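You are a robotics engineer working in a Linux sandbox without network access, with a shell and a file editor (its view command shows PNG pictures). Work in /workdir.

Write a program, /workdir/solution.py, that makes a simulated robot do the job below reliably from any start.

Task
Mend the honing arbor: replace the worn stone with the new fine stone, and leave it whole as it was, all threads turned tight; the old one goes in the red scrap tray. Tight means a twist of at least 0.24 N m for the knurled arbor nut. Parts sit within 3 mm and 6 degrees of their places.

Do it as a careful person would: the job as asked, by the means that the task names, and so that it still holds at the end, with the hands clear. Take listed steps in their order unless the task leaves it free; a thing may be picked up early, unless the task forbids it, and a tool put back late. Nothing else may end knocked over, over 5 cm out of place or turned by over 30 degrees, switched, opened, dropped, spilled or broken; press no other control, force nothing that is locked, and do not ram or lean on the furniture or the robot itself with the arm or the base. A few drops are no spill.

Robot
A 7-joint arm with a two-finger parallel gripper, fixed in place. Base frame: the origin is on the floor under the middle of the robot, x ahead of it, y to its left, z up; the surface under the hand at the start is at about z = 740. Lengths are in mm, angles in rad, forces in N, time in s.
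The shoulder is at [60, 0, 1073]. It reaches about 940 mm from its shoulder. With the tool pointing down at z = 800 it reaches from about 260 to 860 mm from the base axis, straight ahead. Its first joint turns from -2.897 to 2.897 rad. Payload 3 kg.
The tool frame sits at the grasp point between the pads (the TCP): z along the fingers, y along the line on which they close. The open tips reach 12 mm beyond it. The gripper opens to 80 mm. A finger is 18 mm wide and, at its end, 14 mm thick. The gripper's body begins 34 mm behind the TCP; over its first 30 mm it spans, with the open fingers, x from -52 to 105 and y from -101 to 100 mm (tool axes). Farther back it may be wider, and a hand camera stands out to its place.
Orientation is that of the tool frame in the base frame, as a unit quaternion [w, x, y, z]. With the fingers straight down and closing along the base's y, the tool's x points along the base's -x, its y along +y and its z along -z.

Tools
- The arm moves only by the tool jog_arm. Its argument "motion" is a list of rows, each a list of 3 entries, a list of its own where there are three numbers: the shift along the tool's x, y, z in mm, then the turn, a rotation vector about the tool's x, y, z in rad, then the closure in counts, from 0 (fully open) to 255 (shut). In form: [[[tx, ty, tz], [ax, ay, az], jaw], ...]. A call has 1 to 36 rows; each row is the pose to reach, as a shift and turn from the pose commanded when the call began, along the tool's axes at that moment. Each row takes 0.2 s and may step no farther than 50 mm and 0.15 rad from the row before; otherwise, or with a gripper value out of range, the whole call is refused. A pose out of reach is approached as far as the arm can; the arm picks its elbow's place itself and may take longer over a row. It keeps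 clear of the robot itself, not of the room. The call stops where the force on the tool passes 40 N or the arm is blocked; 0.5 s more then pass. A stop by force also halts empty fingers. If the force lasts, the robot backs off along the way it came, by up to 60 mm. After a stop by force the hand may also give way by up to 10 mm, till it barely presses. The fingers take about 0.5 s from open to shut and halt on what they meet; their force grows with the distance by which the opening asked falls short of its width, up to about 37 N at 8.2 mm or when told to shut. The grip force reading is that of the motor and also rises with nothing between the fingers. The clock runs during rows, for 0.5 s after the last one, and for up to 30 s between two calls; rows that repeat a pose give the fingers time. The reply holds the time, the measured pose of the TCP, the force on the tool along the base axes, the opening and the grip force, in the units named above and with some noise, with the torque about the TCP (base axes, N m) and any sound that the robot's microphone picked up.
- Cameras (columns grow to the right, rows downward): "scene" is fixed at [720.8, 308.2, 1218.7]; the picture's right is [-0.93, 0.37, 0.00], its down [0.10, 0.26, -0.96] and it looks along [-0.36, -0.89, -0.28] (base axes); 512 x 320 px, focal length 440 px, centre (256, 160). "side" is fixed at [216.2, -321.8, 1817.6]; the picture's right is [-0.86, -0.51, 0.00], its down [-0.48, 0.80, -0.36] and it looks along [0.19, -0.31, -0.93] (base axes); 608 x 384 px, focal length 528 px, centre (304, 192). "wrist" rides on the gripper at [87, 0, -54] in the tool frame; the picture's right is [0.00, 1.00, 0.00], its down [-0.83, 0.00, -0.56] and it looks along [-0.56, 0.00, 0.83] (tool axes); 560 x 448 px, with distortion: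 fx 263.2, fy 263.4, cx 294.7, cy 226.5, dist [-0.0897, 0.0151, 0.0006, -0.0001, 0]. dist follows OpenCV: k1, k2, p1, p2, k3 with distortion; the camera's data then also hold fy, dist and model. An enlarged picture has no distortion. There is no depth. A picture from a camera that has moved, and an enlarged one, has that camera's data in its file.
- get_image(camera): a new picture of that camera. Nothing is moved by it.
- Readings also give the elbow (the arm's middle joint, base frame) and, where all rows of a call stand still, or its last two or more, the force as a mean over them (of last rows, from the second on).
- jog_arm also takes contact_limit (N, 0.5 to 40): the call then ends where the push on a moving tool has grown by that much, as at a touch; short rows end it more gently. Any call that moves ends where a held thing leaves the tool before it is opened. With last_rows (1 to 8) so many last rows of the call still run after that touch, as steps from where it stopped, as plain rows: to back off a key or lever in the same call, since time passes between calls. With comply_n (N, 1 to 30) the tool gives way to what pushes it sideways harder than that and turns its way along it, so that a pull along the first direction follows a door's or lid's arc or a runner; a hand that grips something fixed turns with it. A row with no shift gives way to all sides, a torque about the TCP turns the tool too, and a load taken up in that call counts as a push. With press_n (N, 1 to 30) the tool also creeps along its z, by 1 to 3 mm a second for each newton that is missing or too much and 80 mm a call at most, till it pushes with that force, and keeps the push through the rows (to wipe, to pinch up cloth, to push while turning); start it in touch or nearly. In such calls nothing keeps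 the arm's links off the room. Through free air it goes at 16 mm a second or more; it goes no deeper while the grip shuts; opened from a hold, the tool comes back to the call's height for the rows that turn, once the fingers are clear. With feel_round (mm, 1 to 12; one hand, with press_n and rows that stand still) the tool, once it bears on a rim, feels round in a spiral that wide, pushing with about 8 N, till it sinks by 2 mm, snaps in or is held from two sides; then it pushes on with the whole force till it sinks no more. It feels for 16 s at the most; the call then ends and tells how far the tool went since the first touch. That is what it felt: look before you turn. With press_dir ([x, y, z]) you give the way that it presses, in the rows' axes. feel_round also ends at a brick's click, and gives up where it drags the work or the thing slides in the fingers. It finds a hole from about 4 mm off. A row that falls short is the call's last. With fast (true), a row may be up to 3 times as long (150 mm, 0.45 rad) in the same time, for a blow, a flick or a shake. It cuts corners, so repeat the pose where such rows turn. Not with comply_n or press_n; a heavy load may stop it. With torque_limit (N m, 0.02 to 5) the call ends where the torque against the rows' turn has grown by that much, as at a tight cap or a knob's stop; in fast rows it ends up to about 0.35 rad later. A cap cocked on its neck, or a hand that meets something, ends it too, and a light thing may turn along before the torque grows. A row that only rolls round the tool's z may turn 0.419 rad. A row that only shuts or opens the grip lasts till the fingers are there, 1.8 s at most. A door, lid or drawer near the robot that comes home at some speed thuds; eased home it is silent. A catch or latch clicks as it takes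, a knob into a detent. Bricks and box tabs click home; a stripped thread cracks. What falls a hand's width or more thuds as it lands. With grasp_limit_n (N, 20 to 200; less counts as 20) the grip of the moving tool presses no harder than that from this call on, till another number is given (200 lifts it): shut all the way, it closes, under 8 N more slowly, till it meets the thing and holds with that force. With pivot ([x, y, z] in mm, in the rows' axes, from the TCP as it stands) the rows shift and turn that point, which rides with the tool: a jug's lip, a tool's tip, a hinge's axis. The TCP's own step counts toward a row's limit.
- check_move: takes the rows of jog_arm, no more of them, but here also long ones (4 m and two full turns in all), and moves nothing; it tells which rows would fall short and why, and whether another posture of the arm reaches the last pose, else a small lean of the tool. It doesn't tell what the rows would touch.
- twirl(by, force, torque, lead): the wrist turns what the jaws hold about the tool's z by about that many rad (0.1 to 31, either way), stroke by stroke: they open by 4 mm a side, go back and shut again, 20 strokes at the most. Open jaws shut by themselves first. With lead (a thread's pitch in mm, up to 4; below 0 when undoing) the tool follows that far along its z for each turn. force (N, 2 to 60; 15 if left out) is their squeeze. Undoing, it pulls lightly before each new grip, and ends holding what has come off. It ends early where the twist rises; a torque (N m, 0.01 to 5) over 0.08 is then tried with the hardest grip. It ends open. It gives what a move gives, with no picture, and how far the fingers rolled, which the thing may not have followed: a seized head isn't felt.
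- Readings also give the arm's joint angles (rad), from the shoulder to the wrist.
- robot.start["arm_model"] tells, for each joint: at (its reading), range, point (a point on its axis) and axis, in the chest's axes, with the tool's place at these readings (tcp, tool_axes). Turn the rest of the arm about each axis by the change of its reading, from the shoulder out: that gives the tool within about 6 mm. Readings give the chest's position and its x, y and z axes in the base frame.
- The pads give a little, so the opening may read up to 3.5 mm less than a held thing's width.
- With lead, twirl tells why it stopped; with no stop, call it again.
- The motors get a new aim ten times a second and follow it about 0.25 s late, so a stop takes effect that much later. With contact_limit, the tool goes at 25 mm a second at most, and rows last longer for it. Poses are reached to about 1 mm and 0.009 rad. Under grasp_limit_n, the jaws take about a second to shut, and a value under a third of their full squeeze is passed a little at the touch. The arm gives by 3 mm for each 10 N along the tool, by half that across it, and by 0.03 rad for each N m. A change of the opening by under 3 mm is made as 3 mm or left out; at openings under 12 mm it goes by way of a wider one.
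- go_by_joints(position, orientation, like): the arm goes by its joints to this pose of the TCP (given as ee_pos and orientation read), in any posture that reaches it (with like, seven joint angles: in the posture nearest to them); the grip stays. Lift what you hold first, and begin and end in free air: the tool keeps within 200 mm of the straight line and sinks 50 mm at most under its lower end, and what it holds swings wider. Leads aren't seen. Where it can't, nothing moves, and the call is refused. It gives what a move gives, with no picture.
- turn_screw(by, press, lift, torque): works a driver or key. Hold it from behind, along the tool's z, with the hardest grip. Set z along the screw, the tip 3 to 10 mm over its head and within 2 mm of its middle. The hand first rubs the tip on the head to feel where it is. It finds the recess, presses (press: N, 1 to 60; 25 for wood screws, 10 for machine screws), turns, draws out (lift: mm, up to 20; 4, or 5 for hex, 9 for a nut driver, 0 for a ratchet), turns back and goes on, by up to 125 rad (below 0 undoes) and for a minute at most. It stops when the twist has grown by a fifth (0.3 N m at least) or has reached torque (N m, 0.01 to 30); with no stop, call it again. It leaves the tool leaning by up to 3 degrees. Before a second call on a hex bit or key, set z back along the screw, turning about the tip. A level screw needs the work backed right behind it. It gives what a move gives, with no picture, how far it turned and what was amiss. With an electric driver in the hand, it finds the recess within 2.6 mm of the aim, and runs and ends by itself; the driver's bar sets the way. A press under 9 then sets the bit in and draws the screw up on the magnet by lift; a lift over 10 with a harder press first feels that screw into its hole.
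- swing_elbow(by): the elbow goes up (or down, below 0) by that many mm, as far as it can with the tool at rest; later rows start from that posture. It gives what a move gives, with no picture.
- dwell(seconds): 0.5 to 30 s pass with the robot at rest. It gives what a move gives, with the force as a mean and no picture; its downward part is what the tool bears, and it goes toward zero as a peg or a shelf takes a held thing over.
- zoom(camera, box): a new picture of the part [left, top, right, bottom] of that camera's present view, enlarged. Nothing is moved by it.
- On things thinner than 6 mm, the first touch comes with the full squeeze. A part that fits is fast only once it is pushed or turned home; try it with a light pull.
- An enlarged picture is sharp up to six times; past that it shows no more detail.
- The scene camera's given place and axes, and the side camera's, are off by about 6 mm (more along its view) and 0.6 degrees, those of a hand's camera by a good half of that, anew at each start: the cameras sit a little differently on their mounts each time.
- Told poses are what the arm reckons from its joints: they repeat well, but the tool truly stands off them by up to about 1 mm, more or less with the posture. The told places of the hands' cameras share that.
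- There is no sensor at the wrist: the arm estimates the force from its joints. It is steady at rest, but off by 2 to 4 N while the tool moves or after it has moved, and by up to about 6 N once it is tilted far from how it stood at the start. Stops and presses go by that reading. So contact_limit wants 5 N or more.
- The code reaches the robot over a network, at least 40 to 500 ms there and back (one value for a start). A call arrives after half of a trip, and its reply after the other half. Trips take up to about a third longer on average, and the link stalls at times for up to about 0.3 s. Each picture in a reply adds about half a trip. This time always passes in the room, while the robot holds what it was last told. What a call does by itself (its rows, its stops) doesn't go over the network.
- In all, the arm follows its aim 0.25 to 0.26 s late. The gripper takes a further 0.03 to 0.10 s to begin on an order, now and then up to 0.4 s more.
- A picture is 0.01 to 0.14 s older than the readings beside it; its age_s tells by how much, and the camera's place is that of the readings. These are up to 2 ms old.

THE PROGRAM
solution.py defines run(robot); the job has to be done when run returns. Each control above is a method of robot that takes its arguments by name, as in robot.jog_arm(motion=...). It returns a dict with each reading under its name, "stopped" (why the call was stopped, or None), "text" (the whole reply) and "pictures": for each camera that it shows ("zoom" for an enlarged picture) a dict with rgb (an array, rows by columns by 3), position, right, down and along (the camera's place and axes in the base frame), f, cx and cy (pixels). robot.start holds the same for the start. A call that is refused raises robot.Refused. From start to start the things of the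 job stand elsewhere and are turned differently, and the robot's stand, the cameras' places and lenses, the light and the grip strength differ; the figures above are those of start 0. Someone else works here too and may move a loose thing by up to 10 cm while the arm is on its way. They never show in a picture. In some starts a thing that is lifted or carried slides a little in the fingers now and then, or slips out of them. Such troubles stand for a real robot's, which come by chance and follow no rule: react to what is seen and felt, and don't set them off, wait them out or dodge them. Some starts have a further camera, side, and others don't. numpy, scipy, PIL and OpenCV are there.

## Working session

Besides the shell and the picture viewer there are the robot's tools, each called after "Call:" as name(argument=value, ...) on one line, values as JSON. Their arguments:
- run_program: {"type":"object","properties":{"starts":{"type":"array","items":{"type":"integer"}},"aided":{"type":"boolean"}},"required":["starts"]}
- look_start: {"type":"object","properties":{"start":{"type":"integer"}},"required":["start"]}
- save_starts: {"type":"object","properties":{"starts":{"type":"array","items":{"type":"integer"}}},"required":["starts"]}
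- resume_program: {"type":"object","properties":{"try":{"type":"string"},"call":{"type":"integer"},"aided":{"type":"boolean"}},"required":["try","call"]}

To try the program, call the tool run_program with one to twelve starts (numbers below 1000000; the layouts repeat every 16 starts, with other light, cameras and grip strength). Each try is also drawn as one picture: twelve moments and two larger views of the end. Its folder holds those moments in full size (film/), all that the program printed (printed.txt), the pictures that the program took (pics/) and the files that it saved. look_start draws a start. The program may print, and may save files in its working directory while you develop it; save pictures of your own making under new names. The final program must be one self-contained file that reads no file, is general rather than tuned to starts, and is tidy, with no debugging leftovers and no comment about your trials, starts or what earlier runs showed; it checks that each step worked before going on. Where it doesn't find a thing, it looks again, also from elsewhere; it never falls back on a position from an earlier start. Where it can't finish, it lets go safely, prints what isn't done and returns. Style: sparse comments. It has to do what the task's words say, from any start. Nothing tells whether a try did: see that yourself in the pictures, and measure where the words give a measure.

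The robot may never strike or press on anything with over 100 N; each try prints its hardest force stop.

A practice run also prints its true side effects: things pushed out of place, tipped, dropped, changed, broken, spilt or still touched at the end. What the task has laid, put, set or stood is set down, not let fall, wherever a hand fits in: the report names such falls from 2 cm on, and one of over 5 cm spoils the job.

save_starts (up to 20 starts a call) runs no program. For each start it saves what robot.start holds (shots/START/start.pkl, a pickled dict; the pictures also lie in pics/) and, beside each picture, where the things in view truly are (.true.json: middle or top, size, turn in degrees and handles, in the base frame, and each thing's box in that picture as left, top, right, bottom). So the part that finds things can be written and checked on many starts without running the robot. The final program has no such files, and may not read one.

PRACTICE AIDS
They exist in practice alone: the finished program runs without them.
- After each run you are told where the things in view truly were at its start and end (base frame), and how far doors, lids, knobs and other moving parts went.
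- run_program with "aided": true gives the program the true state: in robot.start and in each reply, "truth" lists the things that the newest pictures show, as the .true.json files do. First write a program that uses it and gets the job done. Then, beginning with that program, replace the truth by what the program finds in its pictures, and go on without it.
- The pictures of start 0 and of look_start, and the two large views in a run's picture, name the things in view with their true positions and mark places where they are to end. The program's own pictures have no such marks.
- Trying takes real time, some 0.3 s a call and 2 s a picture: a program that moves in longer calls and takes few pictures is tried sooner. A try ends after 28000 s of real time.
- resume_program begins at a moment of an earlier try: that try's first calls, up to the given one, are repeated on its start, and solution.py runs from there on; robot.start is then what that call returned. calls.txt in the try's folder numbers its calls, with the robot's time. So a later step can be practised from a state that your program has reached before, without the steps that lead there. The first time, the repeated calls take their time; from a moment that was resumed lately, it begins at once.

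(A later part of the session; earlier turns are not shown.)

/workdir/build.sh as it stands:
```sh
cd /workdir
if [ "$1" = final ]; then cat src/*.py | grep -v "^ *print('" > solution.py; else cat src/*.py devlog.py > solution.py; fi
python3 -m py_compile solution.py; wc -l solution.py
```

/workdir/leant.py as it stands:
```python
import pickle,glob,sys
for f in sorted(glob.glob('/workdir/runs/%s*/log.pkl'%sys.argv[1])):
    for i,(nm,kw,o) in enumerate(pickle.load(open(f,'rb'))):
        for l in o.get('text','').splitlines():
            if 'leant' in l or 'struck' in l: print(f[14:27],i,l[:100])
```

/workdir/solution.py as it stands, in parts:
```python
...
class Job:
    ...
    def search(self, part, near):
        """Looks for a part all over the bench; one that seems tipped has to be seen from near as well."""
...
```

```bash
cd /workdir && tail -3 t40.out; python3 leant.py 051; for s in 34 41 47; do echo "-- $s"; sed -n '/PROBE end/,/deliver flange/p' runs/051_start$s/notes.txt | grep -E "PROBE|drag |Trying|grasp|STOP" | sed 's/array//g' | cut -c1-110; done; sh build.sh final; awk 'length>120{print FILENAME": "FNR": "length}' solution.py; grep -n "print(" solution.py; python3 -m pyflakes solution.py 2>&1 | head; sed -n '/^# -* \(seeing\|looking\|cameras\|pictures\)/,$p' solution.py | head -0; cat src/b_view.py src/c_find.py | grep -v "^ *print('"
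```

```text
(2, 154, -120) 876 ok (-65,-49) 69s
(9, 135, 34) 852 ok (-14,21) 66s
(0, 158, 23) 860 ok (-36,36) 33s
-- 34
[253|602] PROBE end [-4.02 -5.51 -0.12]
[255|609] drag False [ -0. -25.   0.] (([-20.,  37.]), ([-0., -0., -0.])) 0.5811566726935613 270.8797463756016
[255|609] drag True [-23.1    9.57   0.  ] (([-30.,  37.]), ([  3.38, -20.73,  -0.  ])) 1.3279720314415027 32.
[269|662] grasp fine stone [-30.  23.   1.] [ inf 130. 131.] 3 2
-- 41
[247|465] PROBE end [4.24 2.28 0.1 ]
[249|469] drag True [-35.36  35.36   0.  ] None 11.84493051782652 31.242216491752906
[251|508] drag False [-35.36  35.36   0.  ] (([-10.,  44.]), ([-0., -0., -0.])) 2.805478641874469 2.3781883981
[251|508] drag True [-35.36  35.36   0.  ] (([-10.,  30.]), ([-16.71, -12.72,  -0.  ])) -5.72467302371335 -0.1
[265|558] grasp fine stone [-15.  39.   0.] [4. 5. 5.] 1 11
-- 47
[286|579] PROBE end [ 5.16 -5.48 -0.54]
[290|590] drag True [ 0. 50.  0.] None 2.876618952506167 10.197016252629858
[292|645] grasp fine stone [-30.  39.   1.] [27. 29. 29.] 3 1
1611 solution.py
1519:        print(f"The nut took a twist of {max(twists):.2f} N m.")
1578:                    print(f"Trying again, since {mishaps[-1]}.")
1606:            print(f"Stopped, since {trouble}. Not done: {'; '.join(step[0] for step in steps)}.")
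1611:    print("Done.")
python3.13: No module named pyflakes
# ---------------------------------------------------------------- pictures

class View:
    """A picture with its camera; mount is a correction of the camera's place and axes."""

    def __init__(self, picture, mount=np.zeros(6), hand=None, wood_tone=None):
        self.rgb = np.asarray(picture["rgb"], np.float32)
        self.size = np.array(self.rgb.shape[1::-1])
        self.told_eye = np.array(picture["position"], float)
        self.told_axes = np.column_stack([picture[k] for k in ("right", "down", "along")])
        self.focal = np.array([picture["f"], picture.get("fy", picture["f"])])
        self.centre = np.array([picture["cx"], picture["cy"]]) - 0.5
        self.dist = picture.get("dist")
        self.hand = hand
        self.wood_tone = wood_tone
        self.gradients = {}
        self.masks = None
        self.remount(mount)

    def remount(self, mount):
        self.eye = self.told_eye + self.told_axes @ mount[:3]
        self.axes = self.told_axes @ turn(mount[3:])

    def project(self, points):
        local = (points - self.eye) @ self.axes
        xy = local[..., :2] / np.maximum(local[..., 2:], 1.0)
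        r2 = (xy ** 2).sum(-1)
        if self.dist is not None:
            k1, k2, p1, p2, k3 = self.dist
            x, y = xy[..., 0], xy[..., 1]
            gain = 1 + r2 * (k1 + r2 * (k2 + r2 * k3))
            xy = np.stack([x * gain + 2 * p1 * x * y + p2 * (r2 + 2 * x * x),
                           y * gain + 2 * p2 * x * y + p1 * (r2 + 2 * y * y)], -1)
        behind = (local[..., 2] < 1) | (r2 > 4)
        return np.where(behind[..., None], -1e4, xy * self.focal + self.centre)

    def shows(self, points):
        """Which points fall in the picture and are not behind the robot's own hand."""
        uv = self.project(points)
        shown = ((uv > 2) & (uv < self.size - 3)).all(-1)
        if self.hand is None:
            return shown
        tcp, axes, opening = self.hand
        eye = (self.eye - tcp) @ axes
        ray = (points - self.eye) @ axes + 1e-9
        for low, high in hand_boxes(opening)[:7]:
            a, b = (low - 1.5 - eye) / ray, (high + 1.5 - eye) / ray
            enter, leave = np.minimum(a, b).max(-1), np.maximum(a, b).min(-1)
            shown &= (enter > leave) | (enter > 1) | (leave < 0)
        return shown

    def sample(self, image, uv):
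        cols = np.clip(np.rint(uv[..., 0]), 0, self.size[0] - 1).astype(int)
        rows = np.clip(np.rint(uv[..., 1]), 0, self.size[1] - 1).astype(int)
        return image[rows, cols]

    def scale(self, point):
        """Pixels per mm at the point."""
        return self.focal[0] / ((point - self.eye) @ self.axes[:, 2])

    def tone(self):
        """The colour of the bench's wood, against which faint colours are judged."""
        if self.wood_tone is None:
            wood = self.mask("wood")
            self.wood_tone = np.median(self.rgb[wood | ~wood.any()], 0) + 4
        return self.wood_tone

    def mask(self, name):
        if self.masks is None:
            smooth = cv2.GaussianBlur(self.rgb, (0, 0), 0.8) + 4
            r, g, b = np.moveaxis(smooth, -1, 0)
            self.masks = masks = {
                "blue": (b > 1.25 * r) & (b > 1.08 * g),
                "green": (g > 1.08 * r) & (g > 1.02 * b),
                "red": (r > 1.75 * g) & (r > 1.75 * b),
                "wood": (r > 1.2 * b) & (g > 1.09 * b) & (r > g) & (r < 1.52 * g) & (r > 49),
            }
            r, g, b = np.moveaxis(smooth / self.tone(), -1, 0)
            masks["bare"] = (np.abs(r / g - 1) < 0.1) & (np.abs(b / g - 0.95) < 0.19) & (g > 0.45)
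            masks["pale"] = (b > 1.13 * g) & (b < 1.6 * g) & (r < g) & (g > 0.7)
            masks["pink"] = (b > 1.18 * g) & (r > 1.04 * g) & (r < 1.4 * g) & (g > 0.45)
            masks["thing"] = ~(masks["bare"] | masks["blue"] | masks["red"])
        return self.masks[name]

    def has(self, colour, points):
        return self.sample(self.mask(colour), self.project(points)) & self.shows(points)

    def share(self, colour, points):
        """The share of the visible points (last axis) that have the named colour."""
        seen = self.shows(points)
        hits = self.sample(self.mask(colour), self.project(points)) & seen
        return hits.sum(-1) / (seen.sum(-1) + 1)

    def contrast(self, uv, normals, blur, exact=False):
        """The colour change per pixel across the given directions."""
        if blur not in self.gradients:
            image = cv2.GaussianBlur(16 * np.sqrt(self.rgb + 8), (0, 0), blur)
            self.gradients[blur] = [cv2.Sobel(image, cv2.CV_32F, *d) / 8 for d in ((1, 0), (0, 1))]
        if exact:
            where = uv.astype(np.float32)
            gx, gy = (cv2.remap(g, where, None, cv2.INTER_CUBIC) for g in self.gradients[blur])
        else:
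            gx, gy = (self.sample(g, uv) for g in self.gradients[blur])
        return norm(gx * normals[..., :1] + gy * normals[..., 1:])


def hand_boxes(opening):
    """Corners of boxes round the fingers, the palm and what stands out from it, in the tool frame."""
    h = opening / 2
    boxes = []
    for x, y0, y1, z0, z1 in ((9, 0, 14.5, -7, 12), (10, 7, 21, -17, -7), (10.5, 11, 27, -34, -17)):
        boxes += [((-x, h + y0, z0), (x, h + y1, z1)), ((-x, -h - y1, z0), (x, -h - y0, z1))]
    boxes += [((-18, -104, -126), (18, 101, -34)), ((-52, -17, -80), (-30, 17, -37)),
              ((-32, -100, -130), (32, 100, -62)), ((-38, -86, -146), (38, 0, -112)),
              ((30, -12, -85), (72, 12, -58)), ((72, -13, -73), (106, 13, -37))]
    return np.array(boxes, float)


class Shape:
    """The edges of round parts stacked on one axis."""

    def __init__(self, stack, shaft=False):
        self.rings, self.walls, self.solids = [], [], []
        for part, z in stack:
            r, c, top = part.radius, part.chamfer, z + part.height
            neck, under = part.collar[0], z + part.collar[1]
            self.rings += [(r - c, top, 1.0), (r, top - c, 0.4), (r, under + c, 0.5), (r - c, under, 1.0)]
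            self.rings += [(mark, face, 1.0) for mark in part.marks for face in (z, top)]
            self.walls.append((r, under + c, top - c))
            self.solids += [(r, under + c, top - c), (r - c, under, top)]
            if neck:
                self.rings.append((neck, z, 0.7))
                self.walls.append((neck, z, under + c))
                self.solids.append(self.walls[-1])
        if shaft:
            self.rings += [(5.0, SHAFT_TOP, 2.0), (8.0, SHAFT_TOP - 22, 1.0)]
            self.walls += [(8.0, 70.0, SHAFT_TOP - 22), (5.9, SHAFT_TOP - 18, SHAFT_TOP - 1.5)]
            self.solids += self.walls[-2:]

    def hides(self, eye, points):
        ray = eye - points
        flat = (ray[..., :2] ** 2).sum(-1) + 1e-9
        nearest = -(points[..., :2] * ray[..., :2]).sum(-1) / flat
        hidden = np.zeros(nearest.shape, bool)
        for r, z0, z1 in self.solids:
            a, b = ((z - points[..., 2]) / (ray[..., 2] + 1e-9) for z in (z0 + 0.1, z1 - 0.1))
            first, last = np.maximum(np.minimum(a, b), 0), np.minimum(np.maximum(a, b), 1)
            t = np.minimum(np.maximum(nearest, first), last)
            hidden |= (first < last) & (norm((points + t[..., None] * ray)[..., :2]) < r - 0.15)
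        return hidden

    def edges(self, view, place, axes=np.eye(3), gap=1.5):
        """Visible edge points in the shape's frame, their normals in the picture and weights."""
        eye = (view.eye - place) @ axes
        rows = []
        for r, z, weight in self.rings:
            points = circle(r, z, max(12, int(2 * np.pi * r / gap)))
            rows.append((points, np.cross(UP, points) / r, np.full(len(points), weight)))
        for r, z0, z1 in self.walls:
            if norm(eye[:2]) > 1.2 * r:
                zs = np.arange(z0 + 1, z1, gap)
                for side in (-1, 1):
                    angle = np.arctan2(eye[1], eye[0]) + side * np.arccos(r / norm(eye[:2]))
                    rows.append((heading(angle) * r + np.outer(zs, UP), np.tile(UP, (len(zs), 1)),
                                 np.full(len(zs), 0.5)))
        points, tangents, weights = (np.concatenate(column) for column in zip(*rows))
        world = place + points @ axes.T
        keep = ~self.hides(eye, points) & view.shows(world)
        along = view.project(world + 0.1 * tangents @ axes.T) - view.project(world)
        normals = along[:, ::-1] * [1, -1] / (norm(along)[:, None] + 1e-12)
        return points[keep], normals[keep], weights[keep]


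def loose_shape(part):
    return Shape([(part, -part.height / 2)])


def arbor_shape(parts):
    return Shape([(part, part.seat) for part in (COARSE, SPACER, *parts)], shaft=True)


def strength(contrast, half):
    return contrast ** 2 / (contrast ** 2 + half ** 2)


def edge_score(view, uv, normals, blur):
    across = view.contrast(uv, normals, blur)
    along = view.contrast(uv, normals[..., ::-1] * [1, -1], blur)
    return np.log1p(blur * np.maximum(across - along, 0) / 2)


def sweep(view, shape, place, shifts, axes=np.eye(3), blur=2.0):
    """The shifted place at which the shape's edges match the picture best, and its score."""
    points, normals, weights = shape.edges(view, place, axes, gap=3.0)
    if len(points) < 12:
        return place, 0.0
    uv = view.project(place + shifts[:, None] + points @ axes.T)
    scores = edge_score(view, uv, normals, blur) @ weights / weights.sum()
    return place + shifts[scores.argmax()], scores.max()


def fit_edges(views, shape, pose_of, spread, widths=(4, 4, 3, 3, 2, 2, 1.4, 1, 1)):
    """Fits parameters x, with the given prior spread, so that the shape at pose_of(x, i)
    lies on the edges of view i. Gives x and, for each view, the share of edges found."""
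    spread = np.asarray(spread, float)
    x = np.zeros(len(spread))
    offsets = span(8, 0.5)
    for width in widths:
        lhs, rhs, found = np.diag(spread ** -2), -x / spread ** 2, []
        for i, view in enumerate(views):
            points, normals, weights = shape.edges(view, *pose_of(x, i))
            if len(points) < 12:
                found.append(0.0)
                continue

            def pixels(values):
                place, axes = pose_of(values, i)
                return view.project(place + points @ axes.T)

            moved = [pixels(x + step) for step in np.diag(spread * 1e-3)]
            uv = pixels(x)
            slope = np.stack([((m - uv) * normals).sum(1) for m in moved], 1) / (spread * 1e-3)
            c = view.contrast(uv[:, None] + offsets[:, None] * normals[:, None],
                              normals[:, None], 1.0, exact=True)
            before, here, after = c[:, :-2], c[:, 1:-1], c[:, 2:]
            peak = (here > before) & (here >= after)
            where = offsets[1:-1] + peak * 0.25 * (after - before) / np.maximum(2 * here - before - after, 1e-6)
            votes = peak * strength(here, 3.5) * np.exp(-0.5 * (where / width) ** 2)
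            miss = where[np.arange(len(votes)), votes.argmax(1)]
            trust = weights * votes.max(1)
            lhs += 0.3 * slope.T @ (slope * trust[:, None])
            rhs += 0.3 * slope.T @ (miss * trust)
            found.append(trust.sum() / weights.sum())
        x = x + np.linalg.solve(lhs, rhs)
    return x, np.array(found)


# ---------------------------------------------------------------- finding things

def arbor_likeness(view, feet):
    """How much the picture looks like the arbor standing on each foot point, from 0 to 1."""
    front = (view.eye - feet) * [1, 1, 0]
    front = (front / (norm(front)[:, None] + 1e-6))[:, None]
    left = np.cross(UP, front)

    def share(name, radius, z, angles):
        a = np.radians(angles)[:, None]
        return view.share(name, feet[:, None] + radius * (np.cos(a) * front + np.sin(a) * left) + z * UP)

    plate = share("blue", 45, 13, [-130, -100, -70, -40, 0, 40, 70, 100, 130])
    stone = share("green", 28, 80, [-50, -25, 0, 25, 50])
    bench = share("wood", 108, 0, [-120, -90, -60, -30, 0, 30, 60, 90, 120])
    return np.cbrt(plate * stone * bench)


def spot_arbor(views):
    """The arbor's rough foot point, or None."""
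    def best(feet):
        scores = np.array([arbor_likeness(view, feet) for view in views])
        total = (scores ** 3).sum(0)
        top = feet[total.argmax()]
        near = (total >= 0.85 * total.max()) & (norm(feet - top) < 40)
        return feet[near].mean(0), scores[:, total.argmax()].max()

    feet = grid(span(1000, 9), span(1000, 9), [NOMINAL_BENCH])
    feet = feet[(norm(feet[:, :2]) > 300) & (norm(feet[:, :2]) < 1000)]
    foot, _ = best(feet)
    foot, score = best(foot + grid(span(30, 2), span(30, 2), [0]))
    return foot if score > 0.55 else None


def calibrate(views, foot):
    """The wrist camera's mount and the arbor's foot, from views of the whole arbor from several sides."""
    shape = arbor_shape([WORN, FLANGE, SLEEVE, NUT])
    spread = np.array([4.0] * 3 + [0.007] * 3 + [20, 20, 0.05])
    rows, seen = [np.diag(1 / spread)], [np.zeros(9)]
    for view in views:
        view.remount(np.zeros(6))
        ray = foot + UP * NUT.seat - view.eye
        frame = np.array([view.axes[:, 0], np.cross(ray, view.axes[:, 0]), ray])
        frame /= norm(frame)[:, None]
        place, _ = sweep(view, shape, foot, grid(span(21, 1.5), span(21, 1.5), span(12, 6)) @ frame, blur=3.0)
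        place, _ = sweep(view, shape, place, grid(span(2, 0.4), span(2, 0.4), span(8, 2)) @ frame)
        effect = np.hstack([-view.axes, -np.cross(view.axes.T, ray).T, np.eye(3)])
        weight = frame / np.array([[0.7], [0.7], [4.0]])
        rows.append(weight @ effect)
        seen.append(weight @ (place - foot))
    rough = np.linalg.lstsq(np.vstack(rows), np.concatenate(seen), rcond=None)[0]

    def pose_of(x, i):
        views[i].remount(rough[:6] + x[:6])
        return foot + rough[6:] + x[6:9] + x[9 + 3 * i:12 + 3 * i], np.eye(3)

    x, found = fit_edges(views, shape, pose_of, [*spread, *[0.2] * 3 * len(views)])
    return rough[:6] + x[:6], foot + rough[6:] + x[6:9], found


CELL = 2.5


def cells_round(middle, reach=500.0):
    ticks = span(reach, CELL)
    return (middle + grid(ticks, ticks, [0])).reshape(len(ticks), len(ticks), 3)


def patches(cells, marked, smallest, largest):
    """The cells of each marked patch whose area is in the range, largest first."""
    labels, _ = ndimage.label(ndimage.binary_opening(ndimage.binary_closing(marked), np.ones((2, 2))))
    areas = np.bincount(labels.ravel()) * CELL ** 2
    return [cells[labels == i] for i in np.argsort(-areas) if i > 0 and smallest < areas[i] < largest]


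def find_box(view, colour, height, cells):
    """The top of the largest low box of a colour that stands on the cells, or None."""
    marked = view.has(colour, cells) & view.has(colour, cells + UP * height)
    for patch in patches(cells, marked, 4000, 30000):
        (x, y), size, angle = cv2.minAreaRect(patch[:, :2].astype(np.float32))
        if min(size) > 100 and max(size) > 125:
            return Rectangle(np.array([x, y, patch[0, 2] + height]), heading(np.radians([angle, angle + 90])),
                             np.array(size) / 2)
    return None


def find_card(view, cells, facing):
    """The face of the instruction card, which leans back from about the given way, or None."""
    def card_at(centre, angle):
        back = heading(angle)
        sides = np.array([np.cross(UP, back), back * np.cos(CARD_SLOPE) + UP * np.sin(CARD_SLOPE)])
        return Rectangle(centre, sides, CARD_HALVES)

    def likeness(card, shifts, band):
        inside, outside = (view.share("pale", shifts[:, None] + card.border(3 * band, margin))
                           for margin in (band, -band))
        return inside - outside

    pale = patches(cells, view.has("pale", cells), 8000, np.inf)
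    if not pale:
        return None
    centre, angle = pale[0].mean(0) + UP * CARD_HALVES[1] * np.sin(CARD_SLOPE), facing
    for step, angle_step in ((30, 0.16), (12, 0.06), (5, 0.02)):
        shifts = grid(span(5 * step, step), span(5 * step, step), [0])
        angles = angle + span(6 * angle_step, angle_step)
        scores = np.array([likeness(card_at(centre, a), shifts, 1.3 * step) for a in angles])
        i, j = np.unravel_index(scores.argmax(), scores.shape)
        centre, angle = centre + shifts[j], angles[i]
    return card_at(centre, angle)


def peaks(cells, scores, least, radius):
    """The cells where the scores peak, the highest first."""
    found = (scores > least) & (scores == ndimage.maximum_filter(scores, int(2 * radius / CELL)))
    return cells[found][np.argsort(-scores[found])]


def blob_scores(marked, radius):
    """For each cell, how much the marked cells gather in a spot of about that radius round it."""
    narrow, wide = (cv2.GaussianBlur(marked.astype(np.float32), (0, 0), k * radius / CELL) for k in (0.6, 1.3))
    return narrow - wide


def ring_scores(view, cells, radii):
    """For each cell, how plainly circles of all these radii are seen round it."""
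    uv, shown = view.project(cells), view.shows(cells)
    scores = np.zeros((len(radii), *shown.shape))
    for out in circle(1, 0, 24)[:12]:
        along = view.project(cells + np.cross(UP, out)) - uv
        along /= norm(along)[..., None] + 1e-9
        edge = edge_score(view, uv, along[..., ::-1] * [1, -1], 1.0) * shown
        for score, radius in zip(scores, radii):
            score += sum(ndimage.shift(edge, side * radius * out[:2] / CELL, order=1) for side in (-1, 1)) / 24
    return scores.prod(0) ** (1 / len(radii))


def looks_like(view, part, lie):
    """Whether the lie is well in view and has the part's colours: the stones differ in nothing else."""
    body = lie.centre + np.vstack([circle(k * part.radius, 0, 24) for k in (0.4, 0.75, 0.9)]) @ lie.axes.T
    if part in (WORN, FINE) and (view.share("pink", body) > 0.18) != (part == FINE):
        return False
    return view.shows(body).mean() > 0.55 and (lie.flat or view.share("red", body) + view.share("blue", body) < 0.45)


def match(view, part, guesses, reach, spread):
    """Finds a part near one of the guessed lies; gives its lie and the share of its edges seen.

    The rows of reach span the shifts to try; spread is the doubt left in the middle and the axis."""
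    def refine(start):
        def lie_of(x):
            return Lie(start.centre + x[:3], start.axes @ turn([x[3], x[4], 0]) @ UP)

        x, found = fit_edges([view], shape, lambda x, _: (lie_of(x).centre, lie_of(x).axes), spread)
        return lie_of(x), found[0]

    def merit(fit):
        lie, found = fit
        return (found - 0.25) * shape.edges(view, lie.centre, lie.axes)[2].sum()

    shape = loose_shape(part)
    step = max(4 / view.scale(guesses[0].centre), 0.7)
    blur = 0.7 * step * view.scale(guesses[0].centre)
    shifts = grid(*(span(1, step / length) for length in norm(reach))) @ reach
    swept = [sweep(view, shape, guess.centre, shifts, guess.axes, blur) for guess in guesses]
    best = np.argsort([-score for _, score in swept])[:3]
    starts = [guesses[0], *(Lie(swept[i][0], guesses[i].axis) for i in best)]
    return max(map(refine, starts), key=merit)
```

```bash
cd /workdir && python3 - <<'EOF'
import ast,re,collections
s=open('solution.py').read(); t=ast.parse(s)
words=collections.Counter(re.findall(r'[A-Za-z_]\w*',s))
names=set()
for n in ast.walk(t):
    if isinstance(n,(ast.FunctionDef,ast.ClassDef)): names.add(n.name)
    elif isinstance(n,ast.Name) and isinstance(n.ctx,ast.Store): names.add(n.id)
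    elif isinstance(n,ast.Attribute) and isinstance(n.ctx,ast.Store): names.add(n.attr)
    elif isinstance(n,ast.alias): names.add(n.asname or n.name)
    elif isinstance(n,ast.arg): names.add(n.arg)
print('used once:',[n for n in names if words[n]<2]); print([w for w in ('truth','open','pickle','PROBE','sleep') if re.search(r'\b'+w+r'\b[\(\["\']',s)])
print([l for l in s.splitlines() if '#' in l])
EOF
cp solution.py final_v3.py; md5sum solution.py; sed -n '/def plan_drag/,/def pick/p' solution.py
```

```text
used once: []
[]
['    marks: tuple  # radii of the circles seen on its top face', '    seat: float  # height of its underside over the bench when on the arbor', '    collar: tuple = (0.0, 0.0)  # radius and height of a narrower step on its underside', '    sides: np.ndarray  # two unit vectors', '# ---------------------------------------------------------------- pictures', '# ---------------------------------------------------------------- finding things', '# ---------------------------------------------------------------- the arm', "# A pose is (x, y, z, swing, lean). At swing 0 the hand's camera points away from the", "# shoulder; lean tips the fingers toward the camera's side and so raises the camera.", '# ---------------------------------------------------------------- planning', 'PAD_LEANS = np.radians([-30, -23, 16, 23, 30, 37])  # at which a fingertip touches down with its pad', 'LOOKOUT, CARRY = 340.0, 212.0  # heights of the hand over the bench', '# ---------------------------------------------------------------- the job', "SEEN, SEEN_ON_SHAFT, PLAINLY_SEEN = 0.45, 0.41, 0.65  # shares of a part's edges that a picture shows", 'TIGHT, TWIST_DOUBT = 0.24, 0.1  # N m', '    # ---- what is where', '    # ---- moving', '    # ---- looking', '    # ---- handling',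 '    # ---- the nut', '    # ---- the steps']
676fb3046fa860f7616d381223e53651  solution.py
    def plan_drag(self, part, on_top):
        """How a fingertip, in a ring's bore or on top of its near side, can draw it to a freer place; or None."""
        arm, start = self.arm, self.lies[part].centre
        planner, near = self.planner(80), self.obstacles(part, above=start[2] - part.height / 2)
        leans, bearings = (PAD_LEANS, [-0.8, 0, 0.8]) if on_top else (HOOK_LEANS, [0])
        swings, leans, sides, bearings = grid(HOOK_SWINGS, leans, [-47, 47], bearings).T
        corners = np.column_stack([-9 * np.sign(leans), sides, np.full(len(sides), 12)])
        spots = -0.75 * on_top * part.radius * heading(arm.azimuth(start) + bearings)

        def hooks(shift):
            return poses_with(arm, corners, start + shift + spots + UP * (part.height / 2 - 4), swings, leans)

        def in_the_way(shift):
            path = start + np.outer(np.linspace(0, 1, 8), shift)
            low = near[near[:, 2] < start[2] + part.height / 2 + 12]
            gaps = (norm(path[:, None, :2] - low[:, :2]) - low[:, 3]).min(1) - part.radius
            return gaps.min() < min(gaps[0] - 1, 2)

        first = planner.weigh(hooks(0), near)
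        if np.isinf(first.min()) or part.marks[0] < 8:
            return None
        usable = np.concatenate([np.argsort(np.where(bearings == bearing, first.min(0), np.inf))[:60]
                                 for bearing in np.unique(bearings)])
        swings, leans, corners, spots = (values[usable] for values in (swings, leans, corners, spots))
        options, out = [], arm.outward(self.foot)
        for shift in np.vstack([circle(length, 0, 16) for length in (25, 50, 85)]):
            if not in_the_way(shift):
                costs = np.max([first[:, usable]] + [planner.weigh(hooks(k * shift), near) for k in (0.5, 1)], 0)
                topples = norm(spots + 0.6 * part.height * shift / norm(shift)) > part.radius
                costs[:, topples] = np.inf
                if np.isfinite(costs.min()):
                    after = self.grasps(part, Lie(start + shift, UP))[2].min()
                    hidden = 300 + out @ shift - norm(np.cross(out, start + shift - self.foot))
                    options.append((min(after, hidden) + costs.min() + 6 * on_top, after < hidden, shift, costs))
        if not options:
            return None
        cost, frees, shift, costs = min(options, key=lambda option: option[0])
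        plan = planner.choose(hooks(0), costs)
        return plan and Drag(cost, frees, on_top, np.array([hooks(0), hooks(shift)])[:, plan[0]], plan[1])

    def drag(self, part, in_stages):
        """Draws a ring to where it can be gripped, or in stages toward there; tells whether there was a way."""
        arm, start = self.arm, self.lies[part].centre
        plans = [self.plan_drag(part, on_top) for on_top in (False, True)]
        plans = [plan for plan in plans if plan and (plan.frees or in_stages)]
        if not plans:
            return False
        plan = min(plans, key=lambda plan: plan.cost)
        arm.jaw = OPEN
        self.travel(plan.way)
        if not self.confirm(part):
            return True
        hook, end = plan.stroke + pose(at_height(self.lies[part].centre - start, 0), 0)
        self.move(over(hook, self.bench))
        if self.move(raised(hook, hook[2] + 10), step=5, contact_limit=8):
            raise Blocked(f"the hand met something over the {part.name}")
        self.settle(raised(hook, hook[2] + 10))
        self.move(raised(hook, hook[2] - 1), step=1, contact_limit=5)
        if plan.on_top:
            self.move(raised(hook, arm.tcp[2] - 4.5), step=1)
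        self.move(raised(end, arm.tcp[2] + 0.5), step=4, contact_limit=18 if plan.on_top else 12)
        self.lies[part] = Lie(self.lies[part].centre + at_height(arm.tcp - hook[:3], 0), UP)
        self.rise()
        self.confirm(part)
        return True

    def approach(self, part, leans):
        """Brings the open hand over a part; gives the pose that grips it."""
        seen_twice, postures = False, 0
        for _ in range(12):
            lie = self.locate(part)
            grasps, levels, costs = self.grasps(part, lie)
            costs += 100 * (np.abs(levels[:, None] - leans).min(1) > 0.04)
            costs += 300 * np.abs(levels - np.clip(levels, LEANS[0], LEANS[-1]))
            plan = self.planner(gape(part)).choose(grasp_poses(self.arm, part, lie, *grasps.T), costs)
            if plan is None:
                postures = 0 if self.drag(part, in_stages=postures >= 3) else postures + 1
                if postures:
                    self.change_posture()
                continue
            self.arm.jaw = jaw_for(gape(part))
            self.travel(plan[1])
            if seen_twice or self.confirm(part):
                return grasp_poses(self.arm, part, self.lies[part], *grasps[[plan[0]]].T)[0]
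            seen_twice = norm(self.lies[part].centre - lie.centre) < 4
        raise Mishap(f"the hand did not get at the {part.name}")

    def pick(self, part, leans):
```

Call:
run_program(starts=[524,525,526,527,528,529,530,531,532,533,534,535])

```text
start 524: the program ran to its end; ended at 700 s after 434 calls; force stops 0; side effects: none; picture: runs/052_start524/film.png
truly, at the start (base frame, mm): wheel flange middle [700.0, -100.0, 805.0], turned -90.0 degrees; coarse stone middle [700.0, -100.0, 820.0], turned -90.0 degrees; brass spacer ring middle [700.0, -100.0, 837.0], turned -90.0 degrees; fine stone middle [805.0, -236.0, 750.0], turned 126.0 degrees; wheel flange middle [700.0, -100.0, 869.0], turned -90.0 degrees; clamping sleeve middle [700.0, -100.0, 883.0], turned -90.0 degrees; knurled arbor nut middle [700.0, -100.0, 900.0], turned -90.0 degrees; worn stone middle [700.0, -100.0, 854.0], turned -90.0 degrees; red scrap tray inside top [775.0, 105.0, 744.0], turned -90.0 degrees
truly, at the end (base frame, mm): wheel flange middle [700.0, -100.0, 805.0], turned -92.0 degrees; coarse stone middle [700.0, -100.0, 820.0], turned -92.0 degrees; brass spacer ring middle [700.0, -100.0, 837.0], turned -93.0 degrees; fine stone middle [700.0, -100.0, 854.0], turned 131.0 degrees; wheel flange middle [700.0, -100.0, 869.0], turned -95.0 degrees; clamping sleeve middle [700.0, -100.0, 883.0], turned -95.0 degrees; knurled arbor nut middle [700.0, -100.0, 900.0], turned -43.0 degrees; worn stone middle [775.0, 106.0, 754.0], turned -133.0 degrees; red scrap tray inside top [775.0, 105.0, 744.0], turned -90.0 degrees; scrap tray middle [775.0, 105.0, 755.0], turned -90.0 degrees; leaflet middle [1026.0, -158.0, 873.0], turned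 -104.0 degrees
The nut took a twist of 0.55 N m.
Done.

start 525: the program ran to its end; ended at 649 s after 434 calls; force stops 0; side effects: none; picture: runs/052_start525/film.png
truly, at the start (base frame, mm): wheel flange middle [700.0, -100.0, 805.0], turned -90.0 degrees; coarse stone middle [700.0, -100.0, 820.0], turned -90.0 degrees; brass spacer ring middle [700.0, -100.0, 837.0], turned -90.0 degrees; fine stone middle [799.0, -142.0, 750.0], turned -116.0 degrees; wheel flange middle [700.0, -100.0, 869.0], turned -90.0 degrees; clamping sleeve middle [700.0, -100.0, 883.0], turned -90.0 degrees; knurled arbor nut middle [700.0, -100.0, 900.0], turned -90.0 degrees; worn stone middle [700.0, -100.0, 854.0], turned -90.0 degrees; red scrap tray inside top [775.0, 105.0, 744.0], turned -90.0 degrees
truly, at the end (base frame, mm): wheel flange middle [700.0, -100.0, 805.0], turned -91.0 degrees; coarse stone middle [700.0, -100.0, 820.0], turned -91.0 degrees; brass spacer ring middle [700.0, -100.0, 837.0], turned -92.0 degrees; fine stone middle [700.0, -100.0, 854.0], turned -147.0 degrees; wheel flange middle [700.0, -100.0, 869.0], turned -112.0 degrees; clamping sleeve middle [700.0, -100.0, 883.0], turned -64.0 degrees; knurled arbor nut middle [700.0, -100.0, 900.0], turned -105.0 degrees; worn stone middle [776.0, 105.0, 754.0], turned 19.0 degrees; red scrap tray inside top [775.0, 105.0, 744.0], turned -90.0 degrees; leaflet middle [984.0, -141.0, 873.0], turned -88.0 degrees; scrap tray middle [775.0, 105.0, 755.0], turned -90.0 degrees
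Trying again, since the worn stone slipped out of the fingers.
The nut took a twist of 0.43 N m.
Done.

start 526: the program ran to its end; ended at 769 s after 422 calls; force stops 0; side effects: none; picture: runs/052_start526/film.png
truly, at the start (base frame, mm): wheel flange middle [636.0, 424.0, 805.0], turned -45.0 degrees; coarse stone middle [636.0, 424.0, 820.0], turned -45.0 degrees; brass spacer ring middle [636.0, 424.0, 837.0], turned -45.0 degrees; fine stone middle [823.0, 451.0, 750.0], turned 117.0 degrees; wheel flange middle [636.0, 424.0, 869.0], turned -45.0 degrees; clamping sleeve middle [636.0, 424.0, 883.0], turned -45.0 degrees; knurled arbor nut middle [636.0, 424.0, 900.0], turned -45.0 degrees; worn stone middle [636.0, 424.0, 854.0], turned -45.0 degrees; red scrap tray inside top [544.0, 622.0, 744.0], turned -45.0 degrees
truly, at the end (base frame, mm): wheel flange middle [636.0, 424.0, 805.0], turned -47.0 degrees; coarse stone middle [636.0, 424.0, 820.0], turned -48.0 degrees; brass spacer ring middle [636.0, 424.0, 837.0], turned -48.0 degrees; fine stone middle [636.0, 424.0, 854.0], turned 117.0 degrees; wheel flange middle [636.0, 424.0, 869.0], turned -51.0 degrees; clamping sleeve middle [637.0, 424.0, 883.0], turned -52.0 degrees; knurled arbor nut middle [636.0, 424.0, 900.0], turned 45.0 degrees; worn stone middle [546.0, 623.0, 754.0], turned -105.0 degrees; red scrap tray inside top [544.0, 622.0, 744.0], turned -45.0 degrees; scrap tray middle [544.0, 622.0, 755.0], turned -45.0 degrees; leaflet middle [897.0, 677.0, 873.0], turned -37.0 degrees
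The nut took a twist of 0.45 N m.
Done.

start 527: the program ran to its end; ended at 682 s after 433 calls; force stops 0; side effects: none; picture: runs/052_start527/film.png
truly, at the start (base frame, mm): wheel flange middle [750.0, -100.0, 805.0], turned -90.0 degrees; coarse stone middle [750.0, -100.0, 820.0], turned -90.0 degrees; brass spacer ring middle [750.0, -100.0, 837.0], turned -90.0 degrees; fine stone middle [845.0, -152.0, 750.0], turned -60.0 degrees; wheel flange middle [750.0, -100.0, 869.0], turned -90.0 degrees; clamping sleeve middle [750.0, -100.0, 883.0], turned -90.0 degrees; knurled arbor nut middle [750.0, -100.0, 900.0], turned -90.0 degrees; worn stone middle [750.0, -100.0, 854.0], turned -90.0 degrees; red scrap tray inside top [825.0, 105.0, 744.0], turned -90.0 degrees
truly, at the end (base frame, mm): wheel flange middle [750.0, -100.0, 805.0], turned -92.0 degrees; coarse stone middle [750.0, -100.0, 820.0], turned -92.0 degrees; brass spacer ring middle [750.0, -100.0, 837.0], turned -93.0 degrees; fine stone middle [750.0, -100.0, 854.0], turned -106.0 degrees; wheel flange middle [750.0, -100.0, 869.0], turned -109.0 degrees; clamping sleeve middle [750.0, -100.0, 883.0], turned -116.0 degrees; knurled arbor nut middle [750.0, -100.0, 900.0], turned -48.0 degrees; worn stone middle [827.0, 105.0, 754.0], turned 122.0 degrees; red scrap tray inside top [825.0, 105.0, 744.0], turned -90.0 degrees; scrap tray middle [825.0, 105.0, 755.0], turned -90.0 degrees; leaflet middle [1065.0, -112.0, 873.0], turned -100.0 degrees
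The nut took a twist of 0.55 N m.
Done.

start 528: the program ran to its end; ended at 757 s after 421 calls; force stops 0; side effects: none; picture: runs/052_start528/film.png
truly, at the start (base frame, mm): coarse stone middle [354.0, -636.0, 820.0], turned -135.0 degrees; brass spacer ring middle [354.0, -636.0, 837.0], turned -135.0 degrees; fine stone middle [459.0, -704.0, 750.0], turned 122.0 degrees; wheel flange middle [354.0, -636.0, 869.0], turned -135.0 degrees; clamping sleeve middle [354.0, -636.0, 883.0], turned -135.0 degrees; knurled arbor nut middle [354.0, -636.0, 900.0], turned -135.0 degrees; worn stone middle [354.0, -636.0, 854.0], turned -135.0 degrees; red scrap tray inside top [552.0, -544.0, 744.0], turned -135.0 degrees
truly, at the end (base frame, mm): coarse stone middle [354.0, -636.0, 820.0], turned -136.0 degrees; brass spacer ring middle [354.0, -636.0, 837.0], turned -137.0 degrees; fine stone middle [353.0, -637.0, 854.0], turned 101.0 degrees; wheel flange middle [354.0, -636.0, 869.0], turned 177.0 degrees; clamping sleeve middle [353.0, -637.0, 883.0], turned -154.0 degrees; knurled arbor nut middle [354.0, -636.0, 900.0], turned -17.0 degrees; worn stone middle [551.0, -545.0, 754.0], turned 18.0 degrees; red scrap tray inside top [552.0, -544.0, 744.0], turned -135.0 degrees; leaflet middle [588.0, -827.0, 873.0], turned -127.0 degrees; scrap tray middle [552.0, -544.0, 755.0], turned -135.0 degrees
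The nut took a twist of 0.54 N m.
Done.

start 529: the program ran to its end; ended at 635 s after 415 calls; force stops 0; side effects: none; picture: runs/052_start529/film.png
truly, at the start (base frame, mm): coarse stone middle [636.0, 424.0, 820.0], turned -45.0 degrees; brass spacer ring middle [636.0, 424.0, 837.0], turned -45.0 degrees; fine stone middle [781.0, 376.0, 750.0], turned -109.0 degrees; wheel flange middle [636.0, 424.0, 869.0], turned -45.0 degrees; clamping sleeve middle [636.0, 424.0, 883.0], turned -45.0 degrees; knurled arbor nut middle [636.0, 424.0, 900.0], turned -45.0 degrees; worn stone middle [636.0, 424.0, 854.0], turned -45.0 degrees; red scrap tray inside top [544.0, 622.0, 744.0], turned -45.0 degrees
truly, at the end (base frame, mm): coarse stone middle [636.0, 424.0, 820.0], turned -47.0 degrees; brass spacer ring middle [636.0, 424.0, 837.0], turned -48.0 degrees; fine stone middle [637.0, 424.0, 854.0], turned -103.0 degrees; wheel flange middle [637.0, 424.0, 869.0], turned 12.0 degrees; clamping sleeve middle [636.0, 425.0, 883.0], turned -35.0 degrees; knurled arbor nut middle [636.0, 424.0, 900.0], turned 31.0 degrees; worn stone middle [546.0, 622.0, 754.0], turned -124.0 degrees; red scrap tray inside top [544.0, 622.0, 744.0], turned -45.0 degrees; scrap tray middle [544.0, 622.0, 755.0], turned -45.0 degrees; leaflet middle [819.0, 734.0, 873.0], turned -37.0 degrees
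The nut took a twist of 0.48 N m.
Done.

start 530: the program ran to its end; ended at 657 s after 440 calls; force stops 0; side effects: none; picture: runs/052_start530/film.png
truly, at the start (base frame, mm): wheel flange middle [495.0, 566.0, 805.0], turned -45.0 degrees; coarse stone middle [495.0, 566.0, 820.0], turned -45.0 degrees; brass spacer ring middle [495.0, 566.0, 837.0], turned -45.0 degrees; fine stone middle [594.0, 648.0, 750.0], turned 111.0 degrees; wheel flange middle [495.0, 566.0, 869.0], turned -45.0 degrees; clamping sleeve middle [495.0, 566.0, 883.0], turned -45.0 degrees; knurled arbor nut middle [495.0, 566.0, 900.0], turned -45.0 degrees; worn stone middle [495.0, 566.0, 854.0], turned -45.0 degrees; red scrap tray inside top [403.0, 764.0, 744.0], turned -45.0 degrees
truly, at the end (base frame, mm): wheel flange middle [495.0, 566.0, 805.0], turned -47.0 degrees; coarse stone middle [495.0, 566.0, 820.0], turned -47.0 degrees; brass spacer ring middle [495.0, 566.0, 837.0], turned -48.0 degrees; fine stone middle [495.0, 566.0, 854.0], turned 122.0 degrees; wheel flange middle [495.0, 566.0, 869.0], turned -49.0 degrees; clamping sleeve middle [495.0, 566.0, 883.0], turned -51.0 degrees; knurled arbor nut middle [495.0, 566.0, 900.0], turned 71.0 degrees; worn stone middle [404.0, 766.0, 754.0], turned 115.0 degrees; red scrap tray inside top [403.0, 764.0, 744.0], turned -45.0 degrees; scrap tray middle [403.0, 764.0, 755.0], turned -45.0 degrees; leaflet middle [782.0, 754.0, 873.0], turned -34.0 degrees
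Trying again, since the fine stone slipped out of the fingers.
The nut took a twist of 0.54 N m.
Done.

start 531: the program ran to its end; ended at 654 s after 427 calls; force stops 0; side effects: none; picture: runs/052_start531/film.png
truly, at the start (base frame, mm): wheel flange middle [636.0, 424.0, 805.0], turned -45.0 degrees; coarse stone middle [636.0, 424.0, 820.0], turned -45.0 degrees; brass spacer ring middle [636.0, 424.0, 837.0], turned -45.0 degrees; fine stone middle [504.0, 436.0, 750.0], turned -127.0 degrees; wheel flange middle [636.0, 424.0, 869.0], turned -45.0 degrees; clamping sleeve middle [636.0, 424.0, 883.0], turned -45.0 degrees; knurled arbor nut middle [636.0, 424.0, 900.0], turned -45.0 degrees; worn stone middle [636.0, 424.0, 854.0], turned -45.0 degrees; red scrap tray inside top [544.0, 622.0, 744.0], turned -45.0 degrees
truly, at the end (base frame, mm): wheel flange middle [636.0, 424.0, 805.0], turned -47.0 degrees; coarse stone middle [636.0, 424.0, 820.0], turned -47.0 degrees; brass spacer ring middle [636.0, 424.0, 837.0], turned -47.0 degrees; fine stone middle [636.0, 424.0, 854.0], turned 170.0 degrees; wheel flange middle [636.0, 424.0, 869.0], turned -140.0 degrees; clamping sleeve middle [637.0, 424.0, 883.0], turned -109.0 degrees; knurled arbor nut middle [636.0, 424.0, 900.0], turned -1.0 degrees; worn stone middle [546.0, 625.0, 754.0], turned 90.0 degrees; red scrap tray inside top [544.0, 622.0, 744.0], turned -45.0 degrees; scrap tray middle [544.0, 622.0, 755.0], turned -45.0 degrees; leaflet middle [788.0, 760.0, 873.0], turned -58.0 degrees
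Trying again, since the flange slipped out of the fingers.
The nut took a twist of 0.54 N m.
Done.

start 532: the program ran to its end; ended at 654 s after 414 calls; force stops 0; side effects: none; picture: runs/052_start532/film.png
truly, at the start (base frame, mm): wheel flange middle [636.0, 495.0, 805.0], turned -45.0 degrees; coarse stone middle [636.0, 495.0, 820.0], turned -45.0 degrees; brass spacer ring middle [636.0, 495.0, 837.0], turned -45.0 degrees; fine stone middle [716.0, 373.0, 750.0], turned 100.0 degrees; wheel flange middle [636.0, 495.0, 869.0], turned -45.0 degrees; clamping sleeve middle [636.0, 495.0, 883.0], turned -45.0 degrees; knurled arbor nut middle [636.0, 495.0, 900.0], turned -45.0 degrees; worn stone middle [636.0, 495.0, 854.0], turned -45.0 degrees; red scrap tray inside top [544.0, 693.0, 744.0], turned -45.0 degrees
truly, at the end (base frame, mm): wheel flange middle [636.0, 495.0, 805.0], turned -47.0 degrees; coarse stone middle [636.0, 495.0, 820.0], turned -47.0 degrees; brass spacer ring middle [636.0, 495.0, 837.0], turned -47.0 degrees; fine stone middle [636.0, 495.0, 854.0], turned 108.0 degrees; wheel flange middle [636.0, 495.0, 869.0], turned 145.0 degrees; clamping sleeve middle [636.0, 495.0, 883.0], turned -35.0 degrees; knurled arbor nut middle [636.0, 495.0, 900.0], turned 81.0 degrees; worn stone middle [536.0, 686.0, 754.0], turned -59.0 degrees; red scrap tray inside top [544.0, 693.0, 744.0], turned -45.0 degrees; scrap tray middle [544.0, 693.0, 755.0], turned -45.0 degrees; leaflet middle [795.0, 788.0, 873.0], turned -32.0 degrees
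Trying again, since the worn stone slipped out of the fingers.
The nut took a twist of 0.55 N m.
Done.

start 533: the program ran to its end; ended at 860 s after 505 calls; force stops 0; side effects: none; picture: runs/052_start533/film.png
truly, at the start (base frame, mm): coarse stone middle [200.0, 700.0, 820.0], turned 0.0 degrees; brass spacer ring middle [200.0, 700.0, 837.0], turned 0.0 degrees; fine stone middle [336.0, 643.0, 750.0], turned -33.0 degrees; wheel flange middle [200.0, 700.0, 869.0], turned 0.0 degrees; clamping sleeve middle [200.0, 700.0, 883.0], turned 0.0 degrees; knurled arbor nut middle [200.0, 700.0, 900.0], turned 0.0 degrees; worn stone middle [200.0, 700.0, 854.0], turned 0.0 degrees; red scrap tray inside top [-5.0, 775.0, 744.0], turned 0.0 degrees
truly, at the end (base frame, mm): coarse stone middle [200.0, 700.0, 820.0], turned -3.0 degrees; brass spacer ring middle [200.0, 700.0, 837.0], turned -4.0 degrees; fine stone middle [200.0, 700.0, 854.0], turned -13.0 degrees; wheel flange middle [200.0, 700.0, 869.0], turned -6.0 degrees; clamping sleeve middle [200.0, 700.0, 883.0], turned 23.0 degrees; knurled arbor nut middle [200.0, 700.0, 900.0], turned 75.0 degrees; worn stone middle [-5.0, 775.0, 754.0], turned 177.0 degrees; red scrap tray inside top [-5.0, 775.0, 744.0], turned 0.0 degrees; scrap tray middle [-5.0, 775.0, 755.0], turned 0.0 degrees; leaflet middle [273.0, 1008.0, 873.0], turned 0.0 degrees
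Trying again, since the fine stone slipped out of the fingers.
Trying again, since the fine stone slipped out of the fingers.
The nut took a twist of 0.57 N m.
Done.

start 534: the program ran to its end; ended at 786 s after 482 calls; force stops 0; side effects: none; picture: runs/052_start534/film.png
truly, at the start (base frame, mm): wheel flange middle [495.0, 566.0, 805.0], turned -45.0 degrees; coarse stone middle [495.0, 566.0, 820.0], turned -45.0 degrees; brass spacer ring middle [495.0, 566.0, 837.0], turned -45.0 degrees; fine stone middle [495.0, 420.0, 750.0], turned 148.0 degrees; wheel flange middle [495.0, 566.0, 869.0], turned -45.0 degrees; clamping sleeve middle [495.0, 566.0, 883.0], turned -45.0 degrees; knurled arbor nut middle [495.0, 566.0, 900.0], turned -45.0 degrees; worn stone middle [495.0, 566.0, 854.0], turned -45.0 degrees; red scrap tray inside top [403.0, 764.0, 744.0], turned -45.0 degrees
truly, at the end (base frame, mm): wheel flange middle [495.0, 566.0, 805.0], turned -47.0 degrees; coarse stone middle [495.0, 566.0, 820.0], turned -47.0 degrees; brass spacer ring middle [495.0, 566.0, 837.0], turned -48.0 degrees; fine stone middle [495.0, 566.0, 854.0], turned 153.0 degrees; wheel flange middle [495.0, 566.0, 869.0], turned -53.0 degrees; clamping sleeve middle [495.0, 566.0, 883.0], turned -37.0 degrees; knurled arbor nut middle [495.0, 566.0, 900.0], turned 74.0 degrees; worn stone middle [404.0, 764.0, 754.0], turned -63.0 degrees; red scrap tray inside top [403.0, 764.0, 744.0], turned -45.0 degrees; scrap tray middle [403.0, 764.0, 755.0], turned -45.0 degrees; leaflet middle [715.0, 788.0, 873.0], turned -56.0 degrees
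Trying again, since the worn stone slipped out of the fingers.
The nut took a twist of 0.45 N m.
Done.

start 535: the program ran to its end; ended at 663 s after 403 calls; force stops 0; side effects: none; picture: runs/052_start535/film.png
truly, at the start (base frame, mm): wheel flange middle [750.0, -100.0, 805.0], turned -90.0 degrees; coarse stone middle [750.0, -100.0, 820.0], turned -90.0 degrees; brass spacer ring middle [750.0, -100.0, 837.0], turned -90.0 degrees; fine stone middle [652.0, -98.0, 750.0], turned -88.0 degrees; wheel flange middle [750.0, -100.0, 869.0], turned -90.0 degrees; clamping sleeve middle [750.0, -100.0, 883.0], turned -90.0 degrees; knurled arbor nut middle [750.0, -100.0, 900.0], turned -90.0 degrees; worn stone middle [750.0, -100.0, 854.0], turned -90.0 degrees; red scrap tray inside top [825.0, 105.0, 744.0], turned -90.0 degrees
truly, at the end (base frame, mm): coarse stone middle [750.0, -100.0, 820.0], turned -92.0 degrees; brass spacer ring middle [750.0, -100.0, 837.0], turned -93.0 degrees; fine stone middle [750.0, -100.0, 854.0], turned -76.0 degrees; wheel flange middle [750.0, -100.0, 869.0], turned -156.0 degrees; clamping sleeve middle [750.0, -100.0, 883.0], turned -141.0 degrees; knurled arbor nut middle [750.0, -100.0, 900.0], turned 65.0 degrees; worn stone middle [826.0, 104.0, 754.0], turned 121.0 degrees; red scrap tray inside top [825.0, 105.0, 744.0], turned -90.0 degrees; scrap tray middle [825.0, 105.0, 755.0], turned -90.0 degrees; leaflet middle [1119.0, -148.0, 873.0], turned -99.0 degrees
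The nut took a twist of 0.59 N m.
Done.
```

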